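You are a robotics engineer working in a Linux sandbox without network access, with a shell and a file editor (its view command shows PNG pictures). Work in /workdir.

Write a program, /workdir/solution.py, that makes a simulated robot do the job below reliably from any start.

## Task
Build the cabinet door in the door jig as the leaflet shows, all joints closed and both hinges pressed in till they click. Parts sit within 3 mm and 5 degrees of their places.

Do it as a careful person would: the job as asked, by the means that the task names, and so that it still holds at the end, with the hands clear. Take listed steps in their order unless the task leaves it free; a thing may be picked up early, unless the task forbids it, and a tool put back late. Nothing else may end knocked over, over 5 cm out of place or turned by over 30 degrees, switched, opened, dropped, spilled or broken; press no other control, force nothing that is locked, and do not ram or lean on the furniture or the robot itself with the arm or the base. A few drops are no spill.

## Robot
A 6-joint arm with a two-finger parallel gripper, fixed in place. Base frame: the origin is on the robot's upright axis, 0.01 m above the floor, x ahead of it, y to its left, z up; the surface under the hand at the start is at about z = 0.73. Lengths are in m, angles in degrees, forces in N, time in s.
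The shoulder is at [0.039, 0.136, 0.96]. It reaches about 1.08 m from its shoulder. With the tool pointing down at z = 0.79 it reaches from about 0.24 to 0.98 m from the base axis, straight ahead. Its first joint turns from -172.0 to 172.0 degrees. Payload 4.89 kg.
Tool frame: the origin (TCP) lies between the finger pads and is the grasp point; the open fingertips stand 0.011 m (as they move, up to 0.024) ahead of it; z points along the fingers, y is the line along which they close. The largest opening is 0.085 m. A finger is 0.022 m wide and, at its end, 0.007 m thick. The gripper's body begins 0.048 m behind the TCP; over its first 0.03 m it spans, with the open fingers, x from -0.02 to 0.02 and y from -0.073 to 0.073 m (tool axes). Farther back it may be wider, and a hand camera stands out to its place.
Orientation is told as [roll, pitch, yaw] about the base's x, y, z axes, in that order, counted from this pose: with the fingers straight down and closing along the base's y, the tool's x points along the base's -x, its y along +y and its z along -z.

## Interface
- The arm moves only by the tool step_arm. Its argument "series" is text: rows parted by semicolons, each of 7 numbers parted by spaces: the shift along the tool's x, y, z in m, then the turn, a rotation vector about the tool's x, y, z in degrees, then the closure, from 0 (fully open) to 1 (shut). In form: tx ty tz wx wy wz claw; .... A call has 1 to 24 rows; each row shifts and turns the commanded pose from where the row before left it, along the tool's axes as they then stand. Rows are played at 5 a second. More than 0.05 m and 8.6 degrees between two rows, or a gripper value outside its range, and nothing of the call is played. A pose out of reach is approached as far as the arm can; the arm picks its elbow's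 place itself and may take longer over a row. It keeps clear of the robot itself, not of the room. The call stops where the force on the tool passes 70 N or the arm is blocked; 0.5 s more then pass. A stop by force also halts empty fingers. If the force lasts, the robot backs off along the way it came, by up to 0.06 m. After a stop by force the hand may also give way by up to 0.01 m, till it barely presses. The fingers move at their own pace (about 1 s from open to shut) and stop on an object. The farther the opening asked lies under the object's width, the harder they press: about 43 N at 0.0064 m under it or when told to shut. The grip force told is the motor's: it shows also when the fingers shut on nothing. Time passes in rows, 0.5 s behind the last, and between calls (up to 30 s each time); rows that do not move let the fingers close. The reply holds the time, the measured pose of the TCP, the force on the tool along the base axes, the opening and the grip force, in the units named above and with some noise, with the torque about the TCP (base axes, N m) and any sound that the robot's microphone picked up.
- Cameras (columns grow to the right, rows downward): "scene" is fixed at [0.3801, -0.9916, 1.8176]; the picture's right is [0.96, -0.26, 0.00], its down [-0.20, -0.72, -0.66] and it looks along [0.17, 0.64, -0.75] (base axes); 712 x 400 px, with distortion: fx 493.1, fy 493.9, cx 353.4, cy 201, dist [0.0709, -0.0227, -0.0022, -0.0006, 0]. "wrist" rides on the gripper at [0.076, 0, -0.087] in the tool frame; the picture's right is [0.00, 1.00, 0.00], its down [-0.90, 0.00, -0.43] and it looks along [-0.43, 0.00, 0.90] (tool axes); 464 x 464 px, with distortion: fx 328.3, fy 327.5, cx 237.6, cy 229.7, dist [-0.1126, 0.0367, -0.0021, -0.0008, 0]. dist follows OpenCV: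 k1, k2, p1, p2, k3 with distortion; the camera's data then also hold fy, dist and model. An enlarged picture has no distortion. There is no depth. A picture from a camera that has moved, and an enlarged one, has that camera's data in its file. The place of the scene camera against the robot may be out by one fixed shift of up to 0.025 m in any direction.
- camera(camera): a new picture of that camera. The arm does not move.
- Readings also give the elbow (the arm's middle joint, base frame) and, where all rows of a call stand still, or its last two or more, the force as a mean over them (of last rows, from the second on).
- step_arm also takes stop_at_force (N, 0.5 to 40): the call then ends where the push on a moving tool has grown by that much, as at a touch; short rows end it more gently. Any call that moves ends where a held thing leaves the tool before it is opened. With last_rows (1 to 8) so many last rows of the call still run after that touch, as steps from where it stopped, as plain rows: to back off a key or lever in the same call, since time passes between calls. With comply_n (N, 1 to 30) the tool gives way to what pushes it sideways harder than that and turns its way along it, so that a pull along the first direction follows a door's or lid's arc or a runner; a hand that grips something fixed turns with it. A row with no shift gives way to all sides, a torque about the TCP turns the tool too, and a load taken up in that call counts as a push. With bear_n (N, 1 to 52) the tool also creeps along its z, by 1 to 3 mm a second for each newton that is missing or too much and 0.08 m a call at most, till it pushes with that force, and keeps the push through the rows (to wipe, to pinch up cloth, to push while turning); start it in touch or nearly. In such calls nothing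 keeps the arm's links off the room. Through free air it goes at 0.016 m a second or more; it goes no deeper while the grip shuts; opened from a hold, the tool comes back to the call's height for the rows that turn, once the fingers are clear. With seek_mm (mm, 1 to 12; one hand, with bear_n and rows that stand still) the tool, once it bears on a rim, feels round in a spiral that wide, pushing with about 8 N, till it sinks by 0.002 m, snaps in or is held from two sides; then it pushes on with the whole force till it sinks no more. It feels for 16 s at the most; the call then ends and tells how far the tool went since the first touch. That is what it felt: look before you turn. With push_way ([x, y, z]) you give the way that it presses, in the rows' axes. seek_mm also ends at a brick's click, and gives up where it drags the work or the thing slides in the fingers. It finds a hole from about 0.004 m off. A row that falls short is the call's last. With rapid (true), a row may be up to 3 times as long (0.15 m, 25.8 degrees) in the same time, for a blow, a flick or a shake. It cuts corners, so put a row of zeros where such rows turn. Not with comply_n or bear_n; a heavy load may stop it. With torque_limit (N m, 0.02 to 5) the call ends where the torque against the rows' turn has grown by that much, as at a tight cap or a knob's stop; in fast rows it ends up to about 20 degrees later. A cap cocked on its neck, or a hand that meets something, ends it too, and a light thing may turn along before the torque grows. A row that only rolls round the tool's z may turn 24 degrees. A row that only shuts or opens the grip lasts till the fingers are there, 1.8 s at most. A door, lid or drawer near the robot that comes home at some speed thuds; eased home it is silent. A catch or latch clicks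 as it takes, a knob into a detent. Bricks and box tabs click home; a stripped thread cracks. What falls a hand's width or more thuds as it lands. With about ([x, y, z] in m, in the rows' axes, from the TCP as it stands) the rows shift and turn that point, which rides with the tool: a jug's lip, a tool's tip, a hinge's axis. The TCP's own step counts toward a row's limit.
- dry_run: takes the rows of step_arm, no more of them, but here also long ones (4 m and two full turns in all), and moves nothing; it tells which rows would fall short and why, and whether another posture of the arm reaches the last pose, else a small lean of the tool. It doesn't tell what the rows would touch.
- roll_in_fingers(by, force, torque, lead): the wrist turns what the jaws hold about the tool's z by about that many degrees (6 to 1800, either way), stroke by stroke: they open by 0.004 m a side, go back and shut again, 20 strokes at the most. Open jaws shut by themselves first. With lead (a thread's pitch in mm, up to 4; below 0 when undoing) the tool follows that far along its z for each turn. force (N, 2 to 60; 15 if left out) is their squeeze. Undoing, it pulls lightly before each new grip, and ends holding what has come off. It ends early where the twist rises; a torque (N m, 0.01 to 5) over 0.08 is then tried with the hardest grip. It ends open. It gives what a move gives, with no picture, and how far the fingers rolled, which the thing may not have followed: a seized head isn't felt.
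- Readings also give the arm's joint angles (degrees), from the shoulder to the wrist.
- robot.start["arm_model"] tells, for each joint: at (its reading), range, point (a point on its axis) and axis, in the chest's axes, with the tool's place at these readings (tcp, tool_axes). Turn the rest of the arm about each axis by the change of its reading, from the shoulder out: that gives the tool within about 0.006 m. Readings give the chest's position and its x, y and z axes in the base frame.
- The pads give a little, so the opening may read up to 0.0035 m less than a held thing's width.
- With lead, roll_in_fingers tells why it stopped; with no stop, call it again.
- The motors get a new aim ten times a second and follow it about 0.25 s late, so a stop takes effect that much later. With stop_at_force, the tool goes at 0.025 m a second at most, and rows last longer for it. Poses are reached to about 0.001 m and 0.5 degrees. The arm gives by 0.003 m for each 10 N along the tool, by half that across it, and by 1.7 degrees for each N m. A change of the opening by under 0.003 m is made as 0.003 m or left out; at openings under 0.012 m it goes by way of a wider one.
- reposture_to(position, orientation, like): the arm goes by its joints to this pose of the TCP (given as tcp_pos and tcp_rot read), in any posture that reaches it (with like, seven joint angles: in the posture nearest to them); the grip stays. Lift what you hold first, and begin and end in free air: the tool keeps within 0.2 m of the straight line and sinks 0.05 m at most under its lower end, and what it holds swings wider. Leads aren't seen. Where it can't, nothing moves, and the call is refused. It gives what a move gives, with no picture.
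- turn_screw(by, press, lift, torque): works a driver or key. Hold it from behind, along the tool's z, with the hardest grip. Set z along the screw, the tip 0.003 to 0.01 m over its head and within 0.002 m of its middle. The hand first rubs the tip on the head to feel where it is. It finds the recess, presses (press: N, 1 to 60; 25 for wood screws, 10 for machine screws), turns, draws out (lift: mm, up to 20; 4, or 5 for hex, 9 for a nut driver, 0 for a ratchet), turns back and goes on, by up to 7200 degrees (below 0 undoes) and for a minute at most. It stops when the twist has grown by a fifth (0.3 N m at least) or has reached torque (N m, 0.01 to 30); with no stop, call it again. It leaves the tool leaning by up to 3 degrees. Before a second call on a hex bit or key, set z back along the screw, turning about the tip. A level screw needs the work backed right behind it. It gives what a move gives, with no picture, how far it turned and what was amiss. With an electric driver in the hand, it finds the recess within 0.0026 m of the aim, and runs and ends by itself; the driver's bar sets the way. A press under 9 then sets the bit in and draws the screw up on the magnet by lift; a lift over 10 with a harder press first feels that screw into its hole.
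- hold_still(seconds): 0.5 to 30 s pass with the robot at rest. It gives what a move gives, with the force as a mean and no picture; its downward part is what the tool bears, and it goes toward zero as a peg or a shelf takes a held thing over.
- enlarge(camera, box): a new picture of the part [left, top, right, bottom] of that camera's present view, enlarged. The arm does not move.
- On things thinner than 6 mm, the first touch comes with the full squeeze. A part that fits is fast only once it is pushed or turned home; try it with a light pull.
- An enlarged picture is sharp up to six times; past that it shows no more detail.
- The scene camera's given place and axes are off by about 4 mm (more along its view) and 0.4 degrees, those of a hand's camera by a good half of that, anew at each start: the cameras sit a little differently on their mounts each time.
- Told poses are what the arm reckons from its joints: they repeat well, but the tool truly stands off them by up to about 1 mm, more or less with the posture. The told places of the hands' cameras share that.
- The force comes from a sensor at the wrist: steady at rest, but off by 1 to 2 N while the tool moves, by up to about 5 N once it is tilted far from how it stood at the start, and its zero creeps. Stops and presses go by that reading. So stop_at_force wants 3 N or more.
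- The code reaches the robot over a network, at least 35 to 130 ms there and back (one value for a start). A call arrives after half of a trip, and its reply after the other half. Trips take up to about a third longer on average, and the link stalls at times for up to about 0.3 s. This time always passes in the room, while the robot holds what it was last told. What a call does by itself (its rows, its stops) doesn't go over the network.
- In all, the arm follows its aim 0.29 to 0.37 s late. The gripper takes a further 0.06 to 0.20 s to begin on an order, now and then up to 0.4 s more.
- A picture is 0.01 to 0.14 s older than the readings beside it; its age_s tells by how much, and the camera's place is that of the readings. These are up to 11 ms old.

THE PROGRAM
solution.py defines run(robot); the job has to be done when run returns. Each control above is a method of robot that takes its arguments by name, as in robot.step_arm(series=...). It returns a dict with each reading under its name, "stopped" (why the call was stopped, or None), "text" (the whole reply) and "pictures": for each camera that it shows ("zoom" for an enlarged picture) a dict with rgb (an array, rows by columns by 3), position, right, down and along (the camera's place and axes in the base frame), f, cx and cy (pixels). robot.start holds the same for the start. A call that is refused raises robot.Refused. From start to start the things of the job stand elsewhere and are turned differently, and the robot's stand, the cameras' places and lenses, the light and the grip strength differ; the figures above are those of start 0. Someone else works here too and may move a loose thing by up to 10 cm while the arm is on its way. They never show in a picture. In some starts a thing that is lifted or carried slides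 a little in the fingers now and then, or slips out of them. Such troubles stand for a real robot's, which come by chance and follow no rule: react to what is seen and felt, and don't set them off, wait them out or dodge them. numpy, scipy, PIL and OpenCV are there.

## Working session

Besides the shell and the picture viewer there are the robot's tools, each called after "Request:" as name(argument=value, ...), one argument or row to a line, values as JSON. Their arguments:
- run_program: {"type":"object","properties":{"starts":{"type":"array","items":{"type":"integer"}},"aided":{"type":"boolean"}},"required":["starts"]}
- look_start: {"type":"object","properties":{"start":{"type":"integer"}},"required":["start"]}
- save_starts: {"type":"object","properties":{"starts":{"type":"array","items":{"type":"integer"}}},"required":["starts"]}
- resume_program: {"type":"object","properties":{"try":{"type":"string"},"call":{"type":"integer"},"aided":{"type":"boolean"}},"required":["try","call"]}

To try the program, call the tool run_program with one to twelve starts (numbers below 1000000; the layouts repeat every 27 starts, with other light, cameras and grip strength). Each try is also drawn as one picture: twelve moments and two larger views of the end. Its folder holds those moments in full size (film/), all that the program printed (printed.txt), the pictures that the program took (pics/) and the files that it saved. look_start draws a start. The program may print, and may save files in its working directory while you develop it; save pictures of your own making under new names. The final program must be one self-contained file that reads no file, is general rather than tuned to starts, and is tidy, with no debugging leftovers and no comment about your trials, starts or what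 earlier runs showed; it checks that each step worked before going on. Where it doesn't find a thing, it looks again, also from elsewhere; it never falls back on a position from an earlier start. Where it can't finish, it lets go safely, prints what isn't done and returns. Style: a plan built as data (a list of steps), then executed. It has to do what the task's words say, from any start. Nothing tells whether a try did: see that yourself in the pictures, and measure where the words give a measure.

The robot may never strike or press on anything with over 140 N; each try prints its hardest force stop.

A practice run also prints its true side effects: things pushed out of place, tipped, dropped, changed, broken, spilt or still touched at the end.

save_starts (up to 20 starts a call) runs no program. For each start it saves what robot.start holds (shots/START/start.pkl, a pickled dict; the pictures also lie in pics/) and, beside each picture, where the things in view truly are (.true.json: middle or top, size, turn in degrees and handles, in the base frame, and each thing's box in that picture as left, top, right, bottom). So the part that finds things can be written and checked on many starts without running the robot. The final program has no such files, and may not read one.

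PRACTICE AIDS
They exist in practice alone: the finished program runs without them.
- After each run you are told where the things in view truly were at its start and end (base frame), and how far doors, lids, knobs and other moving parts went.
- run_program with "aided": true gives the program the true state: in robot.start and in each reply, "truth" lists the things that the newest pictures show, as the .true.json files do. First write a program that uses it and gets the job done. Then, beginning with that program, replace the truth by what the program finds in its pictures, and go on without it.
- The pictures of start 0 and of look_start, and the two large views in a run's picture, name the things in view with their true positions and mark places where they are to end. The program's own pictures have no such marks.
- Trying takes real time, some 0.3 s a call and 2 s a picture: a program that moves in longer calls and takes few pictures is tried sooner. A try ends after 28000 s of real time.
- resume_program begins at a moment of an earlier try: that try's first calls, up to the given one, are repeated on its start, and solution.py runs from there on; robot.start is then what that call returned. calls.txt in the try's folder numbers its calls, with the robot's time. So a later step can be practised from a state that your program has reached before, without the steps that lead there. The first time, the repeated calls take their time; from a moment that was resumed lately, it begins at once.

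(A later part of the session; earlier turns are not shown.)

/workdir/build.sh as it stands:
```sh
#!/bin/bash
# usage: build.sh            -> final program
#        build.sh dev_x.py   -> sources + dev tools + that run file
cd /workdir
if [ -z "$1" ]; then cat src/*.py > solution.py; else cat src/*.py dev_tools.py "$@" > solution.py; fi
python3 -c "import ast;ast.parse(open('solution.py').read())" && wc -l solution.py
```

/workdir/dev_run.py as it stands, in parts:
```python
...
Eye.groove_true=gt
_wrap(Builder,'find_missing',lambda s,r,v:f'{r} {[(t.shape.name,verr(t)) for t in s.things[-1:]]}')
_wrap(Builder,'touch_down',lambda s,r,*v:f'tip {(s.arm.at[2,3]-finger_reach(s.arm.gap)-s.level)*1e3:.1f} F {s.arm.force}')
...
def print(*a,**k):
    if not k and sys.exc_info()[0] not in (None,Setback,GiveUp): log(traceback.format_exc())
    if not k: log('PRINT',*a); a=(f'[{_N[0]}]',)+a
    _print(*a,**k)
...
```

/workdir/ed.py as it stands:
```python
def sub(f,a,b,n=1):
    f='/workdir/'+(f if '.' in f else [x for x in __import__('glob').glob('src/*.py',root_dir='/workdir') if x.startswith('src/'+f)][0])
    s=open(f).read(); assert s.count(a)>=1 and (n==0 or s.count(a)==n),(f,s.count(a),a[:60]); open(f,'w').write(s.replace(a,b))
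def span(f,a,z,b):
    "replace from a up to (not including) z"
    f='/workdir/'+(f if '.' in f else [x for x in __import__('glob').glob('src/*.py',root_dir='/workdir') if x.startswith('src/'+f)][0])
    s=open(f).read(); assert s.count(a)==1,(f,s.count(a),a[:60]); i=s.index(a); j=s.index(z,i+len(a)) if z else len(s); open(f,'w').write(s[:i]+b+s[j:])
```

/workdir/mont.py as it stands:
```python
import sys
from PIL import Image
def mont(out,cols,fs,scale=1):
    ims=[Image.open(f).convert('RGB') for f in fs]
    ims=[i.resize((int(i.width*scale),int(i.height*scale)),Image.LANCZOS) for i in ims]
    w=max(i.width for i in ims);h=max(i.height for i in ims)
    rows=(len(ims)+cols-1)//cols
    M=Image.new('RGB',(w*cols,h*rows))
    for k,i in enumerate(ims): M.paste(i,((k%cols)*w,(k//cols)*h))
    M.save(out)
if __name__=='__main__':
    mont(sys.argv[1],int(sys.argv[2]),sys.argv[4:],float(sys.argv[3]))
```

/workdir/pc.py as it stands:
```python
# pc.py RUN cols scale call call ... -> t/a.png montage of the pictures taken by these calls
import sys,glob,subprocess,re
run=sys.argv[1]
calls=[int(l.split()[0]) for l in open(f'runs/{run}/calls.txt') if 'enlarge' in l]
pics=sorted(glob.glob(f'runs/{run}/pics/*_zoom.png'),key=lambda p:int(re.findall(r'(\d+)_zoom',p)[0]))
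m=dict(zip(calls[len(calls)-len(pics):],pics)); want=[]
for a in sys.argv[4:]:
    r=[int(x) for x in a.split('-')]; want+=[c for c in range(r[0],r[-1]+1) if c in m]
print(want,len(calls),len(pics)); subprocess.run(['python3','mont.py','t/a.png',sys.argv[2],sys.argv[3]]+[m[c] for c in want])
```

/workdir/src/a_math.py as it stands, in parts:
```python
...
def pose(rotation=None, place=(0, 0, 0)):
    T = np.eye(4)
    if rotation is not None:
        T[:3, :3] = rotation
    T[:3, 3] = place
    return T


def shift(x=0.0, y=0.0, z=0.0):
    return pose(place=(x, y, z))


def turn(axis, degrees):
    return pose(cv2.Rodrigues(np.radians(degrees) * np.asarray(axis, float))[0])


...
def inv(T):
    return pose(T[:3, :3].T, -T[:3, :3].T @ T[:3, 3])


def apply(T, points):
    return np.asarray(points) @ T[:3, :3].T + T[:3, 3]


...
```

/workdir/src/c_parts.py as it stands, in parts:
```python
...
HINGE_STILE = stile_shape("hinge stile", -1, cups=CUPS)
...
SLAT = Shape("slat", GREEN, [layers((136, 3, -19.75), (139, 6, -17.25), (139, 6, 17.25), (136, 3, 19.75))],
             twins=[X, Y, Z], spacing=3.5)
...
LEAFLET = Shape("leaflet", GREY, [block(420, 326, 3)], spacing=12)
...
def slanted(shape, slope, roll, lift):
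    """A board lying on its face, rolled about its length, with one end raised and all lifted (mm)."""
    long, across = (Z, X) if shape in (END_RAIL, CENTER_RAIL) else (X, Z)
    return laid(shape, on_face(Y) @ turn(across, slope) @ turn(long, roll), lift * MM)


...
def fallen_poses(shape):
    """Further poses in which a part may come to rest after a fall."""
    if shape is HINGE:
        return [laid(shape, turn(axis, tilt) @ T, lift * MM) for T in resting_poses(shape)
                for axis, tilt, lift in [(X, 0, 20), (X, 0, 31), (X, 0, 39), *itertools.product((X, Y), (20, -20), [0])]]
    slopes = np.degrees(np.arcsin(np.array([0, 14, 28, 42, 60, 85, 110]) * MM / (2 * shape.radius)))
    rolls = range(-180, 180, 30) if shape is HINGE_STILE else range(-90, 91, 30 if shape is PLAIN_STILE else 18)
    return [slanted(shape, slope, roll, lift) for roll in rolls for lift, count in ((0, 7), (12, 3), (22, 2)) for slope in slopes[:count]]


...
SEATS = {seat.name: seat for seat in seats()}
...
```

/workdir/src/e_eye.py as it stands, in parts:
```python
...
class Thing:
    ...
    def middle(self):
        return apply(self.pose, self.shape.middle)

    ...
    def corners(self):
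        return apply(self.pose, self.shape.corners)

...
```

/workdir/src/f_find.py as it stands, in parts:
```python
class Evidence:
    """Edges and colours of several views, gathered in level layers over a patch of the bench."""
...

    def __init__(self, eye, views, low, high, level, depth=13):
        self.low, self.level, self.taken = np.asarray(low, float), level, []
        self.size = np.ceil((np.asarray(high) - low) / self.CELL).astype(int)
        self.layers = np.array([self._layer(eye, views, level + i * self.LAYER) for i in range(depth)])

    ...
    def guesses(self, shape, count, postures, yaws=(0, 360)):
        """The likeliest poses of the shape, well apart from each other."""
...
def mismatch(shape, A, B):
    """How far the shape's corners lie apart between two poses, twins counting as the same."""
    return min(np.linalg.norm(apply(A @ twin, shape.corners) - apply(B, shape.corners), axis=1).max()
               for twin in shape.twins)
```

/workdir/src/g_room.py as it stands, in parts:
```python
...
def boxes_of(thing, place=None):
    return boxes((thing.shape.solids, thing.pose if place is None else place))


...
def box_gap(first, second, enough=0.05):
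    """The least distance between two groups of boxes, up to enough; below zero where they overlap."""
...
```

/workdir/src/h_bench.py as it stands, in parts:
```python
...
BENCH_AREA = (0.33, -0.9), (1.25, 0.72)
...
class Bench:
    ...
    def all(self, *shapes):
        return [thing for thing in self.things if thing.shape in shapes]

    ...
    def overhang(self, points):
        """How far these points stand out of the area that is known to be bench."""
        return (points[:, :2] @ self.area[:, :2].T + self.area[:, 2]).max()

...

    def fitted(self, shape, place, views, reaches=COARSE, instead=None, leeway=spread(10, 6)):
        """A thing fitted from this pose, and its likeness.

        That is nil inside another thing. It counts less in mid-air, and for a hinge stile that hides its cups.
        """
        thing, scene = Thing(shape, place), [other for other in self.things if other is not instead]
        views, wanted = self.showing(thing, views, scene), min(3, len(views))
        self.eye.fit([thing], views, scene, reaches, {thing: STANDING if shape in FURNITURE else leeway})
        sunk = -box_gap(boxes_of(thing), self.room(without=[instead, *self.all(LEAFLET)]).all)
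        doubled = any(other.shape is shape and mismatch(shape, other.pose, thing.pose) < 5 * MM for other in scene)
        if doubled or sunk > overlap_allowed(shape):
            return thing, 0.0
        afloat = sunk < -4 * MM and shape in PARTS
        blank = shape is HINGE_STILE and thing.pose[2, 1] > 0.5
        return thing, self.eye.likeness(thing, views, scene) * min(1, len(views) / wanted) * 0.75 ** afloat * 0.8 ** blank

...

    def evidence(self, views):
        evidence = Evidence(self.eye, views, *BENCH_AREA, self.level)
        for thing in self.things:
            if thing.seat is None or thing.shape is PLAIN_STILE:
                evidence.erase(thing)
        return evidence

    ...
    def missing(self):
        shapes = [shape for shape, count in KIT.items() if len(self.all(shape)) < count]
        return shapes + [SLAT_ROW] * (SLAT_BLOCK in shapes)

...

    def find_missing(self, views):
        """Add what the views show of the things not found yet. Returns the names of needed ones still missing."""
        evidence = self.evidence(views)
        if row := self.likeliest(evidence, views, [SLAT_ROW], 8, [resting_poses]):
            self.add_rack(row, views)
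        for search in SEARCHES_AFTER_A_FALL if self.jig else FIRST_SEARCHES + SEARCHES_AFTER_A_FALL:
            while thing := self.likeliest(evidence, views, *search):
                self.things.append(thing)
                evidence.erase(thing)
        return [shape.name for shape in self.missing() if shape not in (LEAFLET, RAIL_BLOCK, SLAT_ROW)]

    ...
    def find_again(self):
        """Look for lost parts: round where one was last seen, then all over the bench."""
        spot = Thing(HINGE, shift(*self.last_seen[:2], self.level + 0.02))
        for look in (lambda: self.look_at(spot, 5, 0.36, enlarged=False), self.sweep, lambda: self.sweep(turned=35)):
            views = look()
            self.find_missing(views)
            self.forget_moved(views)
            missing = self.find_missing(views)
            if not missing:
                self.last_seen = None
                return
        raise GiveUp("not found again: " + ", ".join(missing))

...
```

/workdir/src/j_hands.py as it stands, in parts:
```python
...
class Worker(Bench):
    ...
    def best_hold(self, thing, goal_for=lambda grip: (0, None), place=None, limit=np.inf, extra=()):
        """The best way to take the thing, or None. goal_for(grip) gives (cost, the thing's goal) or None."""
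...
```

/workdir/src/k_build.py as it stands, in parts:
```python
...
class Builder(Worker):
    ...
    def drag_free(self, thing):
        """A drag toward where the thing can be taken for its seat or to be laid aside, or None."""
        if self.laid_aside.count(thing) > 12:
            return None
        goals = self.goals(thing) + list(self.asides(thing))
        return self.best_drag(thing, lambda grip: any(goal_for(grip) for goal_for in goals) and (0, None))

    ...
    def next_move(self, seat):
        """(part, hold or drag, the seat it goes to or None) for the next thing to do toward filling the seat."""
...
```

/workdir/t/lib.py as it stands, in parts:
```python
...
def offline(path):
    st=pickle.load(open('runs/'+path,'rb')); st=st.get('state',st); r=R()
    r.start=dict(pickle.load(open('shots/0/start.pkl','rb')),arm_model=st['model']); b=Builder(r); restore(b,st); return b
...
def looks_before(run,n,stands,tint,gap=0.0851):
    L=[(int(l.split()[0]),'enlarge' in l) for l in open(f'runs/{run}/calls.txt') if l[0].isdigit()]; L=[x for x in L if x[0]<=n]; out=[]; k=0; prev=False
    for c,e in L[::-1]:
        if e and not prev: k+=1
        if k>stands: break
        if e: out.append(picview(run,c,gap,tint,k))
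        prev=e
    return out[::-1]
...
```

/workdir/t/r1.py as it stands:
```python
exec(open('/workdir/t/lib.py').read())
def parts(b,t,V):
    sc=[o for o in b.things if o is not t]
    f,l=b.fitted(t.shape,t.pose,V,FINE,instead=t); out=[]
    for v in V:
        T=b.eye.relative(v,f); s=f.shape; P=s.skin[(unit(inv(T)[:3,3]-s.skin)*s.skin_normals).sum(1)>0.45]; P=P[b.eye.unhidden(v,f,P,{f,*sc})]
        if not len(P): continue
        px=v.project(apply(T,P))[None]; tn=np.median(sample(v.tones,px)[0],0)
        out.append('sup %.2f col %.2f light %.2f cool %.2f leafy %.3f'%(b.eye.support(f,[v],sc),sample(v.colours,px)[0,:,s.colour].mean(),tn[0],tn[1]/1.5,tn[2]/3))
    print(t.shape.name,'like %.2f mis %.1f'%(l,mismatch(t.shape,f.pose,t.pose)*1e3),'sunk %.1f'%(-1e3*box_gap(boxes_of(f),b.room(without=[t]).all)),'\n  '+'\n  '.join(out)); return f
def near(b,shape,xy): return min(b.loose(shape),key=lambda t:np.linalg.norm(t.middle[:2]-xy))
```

View /workdir/t/a.png

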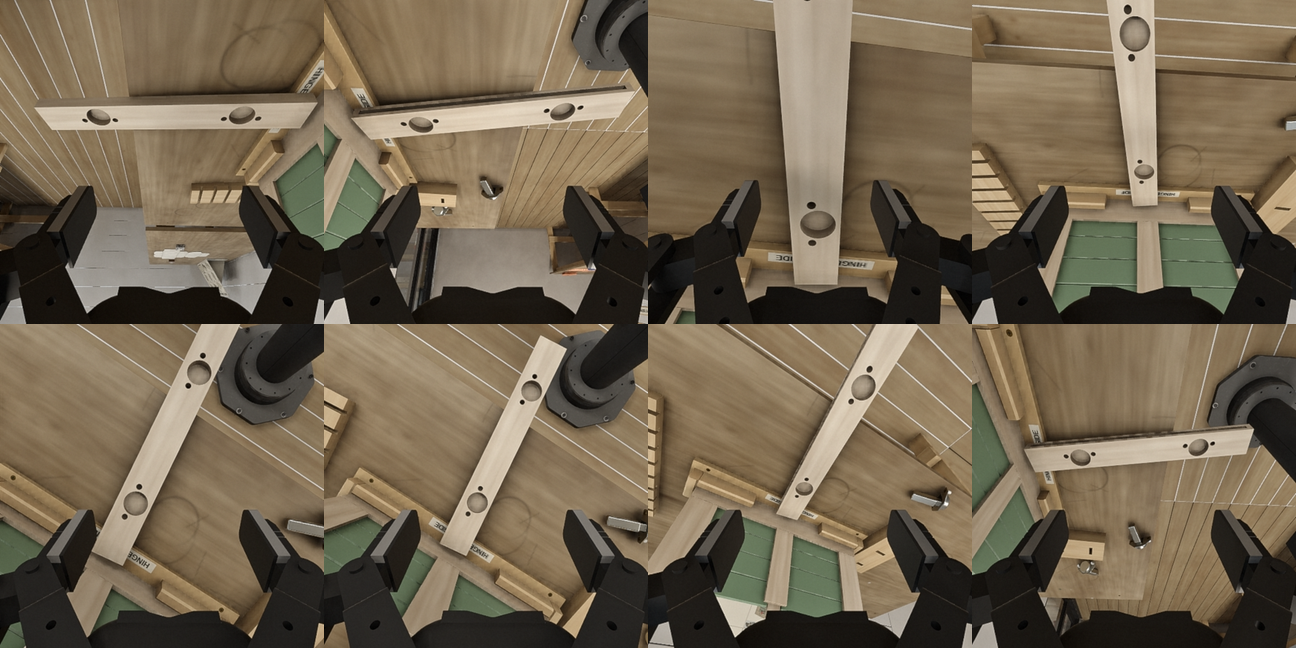

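```bash
cd /workdir && cat src/g_room.py; cat > /tmp/a.py <<'E'
exec(open('/workdir/t/r1.py').read())
run='041_start58'; b=offline(run+'/'+[os.path.basename(f) for f in glob.glob(f'runs/{run}/rec68*.pkl')][0])
t,=b.all(HINGE_STILE); V=looks_before(run,687,2,b.tint); parts(b,t,V); print(b.level, (t.corners[:,2].min()-b.level)*1e3)
E
python3 /tmp/a.py
```

```text
# ---------------------------------------------------------------- keeping clear

Boxes = namedtuple("Boxes", "middles axes halves")
# Straight moves (up, toward the base) with which a way may begin or end.
LEADS = ((0.03, 0), (0.07, 0), (0.15, 0), (0.05, 0.1), (0.15, 0.12), (0.25, 0), (0.25, 0.08), (0.33, 0.05), (0.3, 0.2),
         (0.1, 0.22), (0.01, -0.08), (-0.08, 0), (-0.12, 0), (-0.15, 0.02), (-0.12, 0.08), (-0.13, 0.13))


def boxes(*placed):
    """The boxes round the solids of each (solids, pose)."""
    rows = [(apply(T, solid.middle), T[:3, :3], solid.half) for solids, T in placed for solid in solids]
    return Boxes(*map(np.array, zip(*rows)))


def carried(group, T):
    return Boxes(apply(T, group.middles), T[:3, :3] @ group.axes, group.halves)


def boxes_of(thing, place=None):
    return boxes((thing.shape.solids, thing.pose if place is None else place))


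@functools.lru_cache(maxsize=None)
def hand_boxes(gap_mm):
    return boxes((hand_solids(gap_mm), np.eye(4)))


def ball_gaps(middles, radii, group):
    """The distance from each ball to each box."""
    local = np.einsum("abi,bij->abj", middles[:, None] - group.middles, group.axes)
    return np.linalg.norm(np.maximum(np.abs(local) - group.halves, 0), axis=2) - radii[:, None]


def box_gap(first, second, enough=0.05):
    """The least distance between two groups of boxes, up to enough; below zero where they overlap."""
    i, j = np.nonzero(ball_gaps(first.middles, np.linalg.norm(first.halves, axis=1), second) < enough)
    if not len(i):
        return enough
    A, B = first.axes[i].transpose(0, 2, 1), second.axes[j].transpose(0, 2, 1)
    axes = unit(np.concatenate([A, B, np.cross(A[:, :, None], B[:, None]).reshape(-1, 9, 3) + 1e-9], axis=1))
    gaps = np.abs(axes @ (first.middles[i] - second.middles[j])[..., None])
    gaps -= np.abs(axes @ first.axes[i]) @ first.halves[i, :, None] + np.abs(axes @ second.axes[j]) @ second.halves[j, :, None]
    return min(enough, gaps.max(1).min())


class Room:
    """Tells how far the robot, with what it holds, keeps from the bench and the things on it."""

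    def __init__(self, kinematics, level, things):
        self.kinematics = kinematics
        self.things = boxes(*[(thing.shape.solids, thing.pose) for thing in things]) if things else None
        top = Boxes(np.array([[1.3, 0, level - 0.5]]), np.eye(3)[None], np.array([[1, 2, 0.5]]))
        self.all = Boxes(*map(np.concatenate, zip(top, self.things))) if things else top

    def clearance(self, tool, gap, load=None):
        """Below zero where the pose is out of reach or touches. The load is boxes in the tool frame."""
        q = self.kinematics.angles(tool)
        if q is None:
            return -1.0
        middles, radii = self.kinematics.balls(q)
        hand = carried(hand_boxes(round(gap / MM)), tool)
        gaps = [ball_gaps(middles, radii, self.all).min() - 5 * MM, box_gap(hand, self.all),
                ball_gaps(middles[:12], radii[:12], hand).min()]
        if load is not None:
            load = carried(load, tool)
            gaps += [box_gap(load, self.all), ball_gaps(middles, radii, load).min() - 4 * MM]
        return min(gaps)

    def passes(self, poses, gap, load, margin):
        return all(self.clearance(T, gap, load) >= margin for T in poses)

    def swing(self, A, B, straight):
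        """Poses from A to B with all joints turning evenly, or with the TCP kept to a straight line; or None."""
        start, end = self.kinematics.angles(A, slack=5), self.kinematics.angles(B)
        if start is None or end is None:
            return None
        count = int(np.abs(end - start).max()) + 2
        fine = [self.kinematics.tool(q) for q in np.linspace(start, end, count)[1:-1]]
        if straight:
            fine = [pose(T[:3, :3], place) for T, place in zip(fine, np.linspace(A[:3, 3], B[:3, 3], count)[1:])]
            angles = [self.kinematics.angles(T, slack=5) for T in (A, *fine, B)]
            if any(q is None for q in angles) or np.abs(np.diff(angles, axis=0)).max() > 20:
                return None
        poses = [A]
        for T, following in zip(fine, fine[1:] + [B]):
            distance, angle = apart(poses[-1], following)
            if distance > 0.042 or angle > 7:
                poses.append(T)
        return poses[1:] + [B]

    def routes(self, start, goal, gap, load, cost):
        """Free ways from start to goal, each as poses; those that promise a low cost first."""
        margin = np.clip(min(self.clearance(T, gap, load) for T in (start, goal)) - 2 * MM, 1 * MM, 0.025)

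        def leads(T):
            inward = -unit(T[:3, 3] * [1, 1, 0])
            ways = [[T] + line(T, moved(T, up * Z + back * inward), 0.04) for up, back in LEADS]
            least = min(margin, self.clearance(T, gap, load))
            return [[T]] + [way for way in ways if self.passes(way[1:], gap, load, max(least, -0.01))]

        def promise(pair):
            out, home = pair
            return cost(out + [between(out[-1], home[-1], share) for share in np.linspace(0, 1, 20)] + home)

        def stops(A, B):
            yield []
            dice = np.random.default_rng(0)
            ends = self.kinematics.angles(A, slack=5), self.kinematics.angles(B)
            for _ in range(8 if all(q is not None for q in ends) else 0):
                yield [self.kinematics.tool(np.mean(ends, 0) + dice.normal([0, -20, 10, 0, 0, 0], [20, 12, 15, 25, 10, 40]))]

        pairs = sorted(itertools.product(leads(start), leads(goal)), key=promise)
        searches = [(out, home, straight, stops(out[-1], home[-1]))
                    for out, home in pairs for straight in ((False,) if load is None else (True, False))]
        for _ in range(9):
            for out, home, straight, choices in searches:
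                corners = [out[-1], *next(choices, []), home[-1]]
                legs = [self.swing(a, b, straight) for a, b in zip(corners, corners[1:])]
                if all(leg and self.passes(leg[::3] + leg[1::3] + leg[2::3], gap, load, margin) for leg in legs):
                    way = out + [T for leg in legs for T in leg] + home[-2::-1]
                    thirds = [between(a, b, share) for a, b in zip(way, way[1:]) for share in (0.33, 0.67)]
                    if self.passes(thirds[2:], gap, load, margin / 2):
                        yield way[1:]


hinge stile like 0.00 mis 4.8 sunk 7.4 
  sup 0.98 col 0.94 light 1.51 cool 0.20 leafy -0.037
  sup 0.98 col 0.93 light 1.52 cool 0.20 leafy -0.037
  sup 0.98 col 0.95 light 1.49 cool 0.21 leafy -0.037
0.7478669028303955 -3.9891199154845625
```

```bash
cd /workdir && cat > /tmp/e.py <<'E'
from ed import *
sub('h','''        sunk = -box_gap(boxes_of(thing), self.room(without=[instead, *self.all(LEAFLET)]).all)
''','''        sunk = self.sunk(thing, instead)
''')
sub('h','''    def fitted(self,''','''    def sunk(self, thing, instead):
        """How deep the thing would lie in others or in the bench; an end that juts out over its edge may dip."""
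        room, lowest = self.room(without=[instead, *self.all(LEAFLET)]), thing.corners[[thing.corners[:, 2].argmin()]]
        depth = -box_gap(boxes_of(thing), room.all)
        if self.area is not None and self.overhang(lowest) > 0:
            return max(min(depth, 0), -box_gap(boxes_of(thing), room.things))
        return depth

    def fitted(self,''')
E
PYTHONPATH=. python3 /tmp/e.py; python3 /tmp/a.py | head -1; sed -n '660,688p' runs/041_start64/calls.txt | grep enlarge | cut -d' ' -f1 | tr '\n' ' '; python3 pc.py 041_start64 4 0.7 664 668 672 677 680 682 684 686
```

```text
hinge stile like 0.99 mis 4.8 sunk 7.4 
664 665 666 668 669 670 672 673 674 677 679 682 684 686 688 [664, 668, 672, 677, 682, 684, 686] 374 374
```

View /workdir/t/a.png

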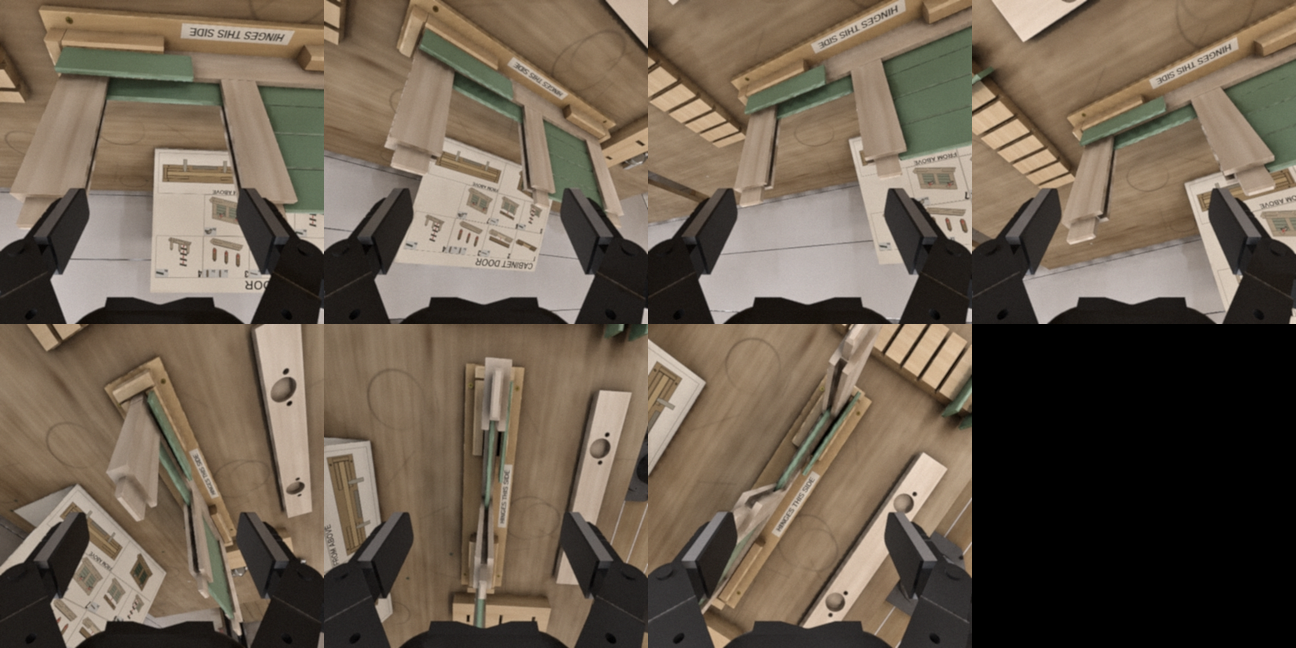

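```bash
cd /workdir && cat > /tmp/e.py <<'E'
from ed import *
sub('c','''    return [slanted(shape, slope, roll, lift) for roll in rolls for lift, count in ((0, 7), (12, 3), (22, 2)) for slope in slopes[:count]]''',
'''    return [slanted(shape, slope, roll, lift) for roll in rolls
            for lift, count in ((0, 7), (12, 3), (22, 2), (40, 1)) for slope in slopes[:count]]''')
E
PYTHONPATH=. python3 /tmp/e.py; ls runs/041_start64/*6[5-9]?.pkl; cat > /tmp/a.py <<'E'
exec(open('/workdir/t/r1.py').read())
run='041_start64'; b=offline(run+'/ck674.pkl')
V=looks_before(run,686,5,b.tint); print(b.find_missing(V)); t=b.things[-1]; print(t.middle, fmt(inv(b.jig.pose)@t.pose))
t0=time.time(); r=b.next_move(SEATS['right slat 2']); print(r[0] is t, type(r[1]), time.time()-t0)
print(b.best_hold(t) and 1, b.drag_free(t), time.time()-t0)
E
python3 /tmp/a.py
```

```text
runs/041_start64/ck660.pkl
runs/041_start64/ck674.pkl
runs/041_start64/rec661.pklTraceback (most recent call last):
  File "/tmp/a.py", line 3, in <module>
    V=looks_before(run,686,5,b.tint); print(b.find_missing(V)); t=b.things[-1]; print(t.middle, fmt(inv(b.jig.pose)@t.pose))
                                            ~~~~~~~~~~~~~~^^^
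  File "solution.py", line 1379, in find_missing
    if self.fitted(thing.shape, thing.pose, views, FINE, instead=thing)[1] < 0.5 * believable(thing.shape):
               ^^^^^^^^^^^^^^^^^^^^^^^^^^^^^^^^^^^^^^^^
  File "solution.py", line 1336, in likeliest
    return evidence
    
  File "solution.py", line 941, in guesses
    anchor = skin[np.linalg.norm(skin - skin.mean(0), axis=1).argmin()]
                           ^^^^^^^^^^^^^^^^^^^^^^^^^^^^^
  File "solution.py", line 924, in _pattern
    skin = evenly(in_sight(shape.skin, shape.skin_normals @ up > 0.5), 24)
                            ^^^^^^^^^^^^^^^^^^^^^^^^^^^^^^^^^^^^^^^^
  File "solution.py", line 90, in evenly
    return items[np.linspace(0, len(items) - 1, count).astype(int)]
           ~~~~~^^^^^^^^^^^^^^^^^^^^^^^^^^^^^^^^^^^^^^^^^^^^^^^^^^^
IndexError: index 0 is out of bounds for axis 0 with size 0
```

```bash
cd /workdir && sed -i 's/level, depth=13)/level, depth=16)/' src/f_find.py && python3 /tmp/a.py
```

```text
['slat']
[ 0.799 -0.036  0.932] [-82.5, -0.0, 179.2] [-0.0, -0.0, -0.0]
False <class '__main__.Hold'> 0.11635637283325195
1 Drag(tool=array([[-0.998,  0.066,  0.   ,  0.799],
       [ 0.066,  0.998, -0.   , -0.036],
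       [-0.   ,  0.   , -1.   ,  0.974],
       [ 0.   ,  0.   ,  0.   ,  1.   ]]), gap=0.045, vector=array([ 0.013, -0.001,  0.   ])) 13.423352479934692
```

```bash
cd /workdir && cat > /tmp/a.py <<'E'
exec(open('/workdir/t/r1.py').read())
run='041_start64'; b=offline(run+'/ck674.pkl')
V=looks_before(run,686,5,b.tint); p=apply(inv(b.jig.pose),np.array([.767,-.24,.80])); print(p)
for a in (0,-10,-20):
    f,l=b.fitted(SLAT,b.jig.pose@shift(*p)@turn(X,a),V); print(l,fmt(inv(b.jig.pose)@f.pose),b.sunk(f,None))
ev=b.evidence(V)
for P in (resting_poses,lying_poses,fallen_poses):
    G=ev.guesses(SLAT,16,P(SLAT)); print([round(mismatch(SLAT,T,f.pose)*1e3) for T in G])
E
python3 /tmp/a.py
```

```text
[ 0.123 -0.019  0.048]
0.6398411994123965 [123.2, -20.1, 47.8] [-2.32, 0.32, -0.64] 0.0004232961150709147
0.4435889993844311 [123.3, -18.2, 47.9] [-8.4, 0.25, -0.98] 0.00033080809145125123
0.44300672352615167 [123.3, -18.2, 47.8] [-8.33, 0.44, -0.97] 0.0006170771848344747
[46, 48, 52, 53, 319, 530, 543, 520, 43, 532, 85, 84, 81, 95, 485, 100]
[46, 34, 48, 51, 546, 512, 508, 539, 511, 540, 482, 484, 69, 60, 58, 479]
[524, 536, 546, 551, 587, 561, 577, 573, 640, 631, 620, 648, 642, 218, 639, 742]
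```

```bash
cd /workdir && cat > /tmp/e.py <<'E'
from ed import *
sub('h','''    def evidence(self, views):
        evidence = Evidence(self.eye, views, *BENCH_AREA, self.level)''','''    def evidence(self, views, patch):
        evidence = Evidence(self.eye, views, *patch, self.level)''')
sub('h','''    def find_missing(self, views):''','''    def find_missing(self, views, patch=BENCH_AREA):''')
sub('h','''        evidence = self.evidence(views)
''','''        evidence = self.evidence(views, patch)
''')
sub('h','''            missing = self.find_missing(views)
            if not missing:''','''            missing = self.find_missing(views) and self.find_missing(views, (spot.middle[:2] - 0.2, spot.middle[:2] + 0.2))
            if not missing:''')
E
PYTHONPATH=. python3 /tmp/e.py; cat > /tmp/a.py <<'E'
exec(open('/workdir/t/r1.py').read())
run='041_start64'; b=offline(run+'/ck674.pkl')
V=looks_before(run,686,5,b.tint); p=apply(inv(b.jig.pose),np.array([.767,-.24,.80])); print(p)
f,l=b.fitted(SLAT,b.jig.pose@shift(*p),V); print(l,fmt(inv(b.jig.pose)@f.pose),b.sunk(f,None))
ev=b.evidence(V,(b.last_seen[:2]-.2,b.last_seen[:2]+.2))
for P in (resting_poses,lying_poses,fallen_poses):
    G=ev.guesses(SLAT,16,P(SLAT)); print([round(mismatch(SLAT,T,f.pose)*1e3) for T in G])
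print(b.find_missing(V,(b.last_seen[:2]-.2,b.last_seen[:2]+.2)))
if SLAT in b.missing(): b.things.append(f)
t=b.things[-1]
t0=time.time(); r=b.next_move(SEATS['right slat 2']); print(r[0] is t, type(r[1]), time.time()-t0)
print(b.best_hold(t) and 1, b.drag_free(t), time.time()-t0)
E
python3 /tmp/a.py
```

```text
[ 0.123 -0.019  0.048]
0.6398411994123965 [123.2, -20.1, 47.8] [-2.32, 0.32, -0.64] 0.0004232961150709147
[47, 48, 50, 48, 80, 84, 87, 79, 96, 100, 79, 49, 78, 101, 96, 89]
[47, 35, 51, 48, 57, 59, 63, 58, 86, 75, 86, 94, 87, 98, 79, 87]
[242, 248, 95, 240, 83, 74, 80, 70, 69, 74, 268, 96, 152, 107, 289, 116]
['slat']
True <class '__main__.Drag'> 16.2556095123291
None Drag(tool=array([[ 0.924, -0.077,  0.373,  0.757],
       [-0.072, -0.997, -0.029, -0.239],
       [ 0.375,  0.   , -0.927,  0.843],
       [ 0.   ,  0.   ,  0.   ,  1.   ]]), gap=0, vector=array([-0.011,  0.027,  0.   ])) 31.144168376922607
```

```bash
cd /workdir && sed -i 's/level, depth=16)/level, depth=13)/' src/f_find.py && sed -i 's/(22, 2), (40, 1))/(22, 2))/' src/c_parts.py && cat t/s2.py && python3 t/s2.py 041_start63 041_start59 2>&1 | tail -8 | cut -c1-200; sed -i 's/lambda s,r,v:f/lambda s,r,v,*p:f/' dev_run.py; ./build.sh dev_run.py; mkdir -p bak/042 && cp src/* bak/042
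```

```text
exec(open('/workdir/t/lib.py').read())
for run in sys.argv[1:]:
    b,V,d=load(f'runs/{run}/survey.pkl'); V=[v for v in V if isinstance(v,HandView) and v.f<400][:18]; t0=time.time()
    print(run,len(V),b.identify(V),'%.0fs'%(time.time()-t0),[(t.shape.name[:6],round(err(t))) for t in b.things if err(t)>4],flush=True)
041_start63 18 [] 37s [('leafle', 8)]
041_start59 18 [] 35s [('slat', 6)]
2494 solution.py
```

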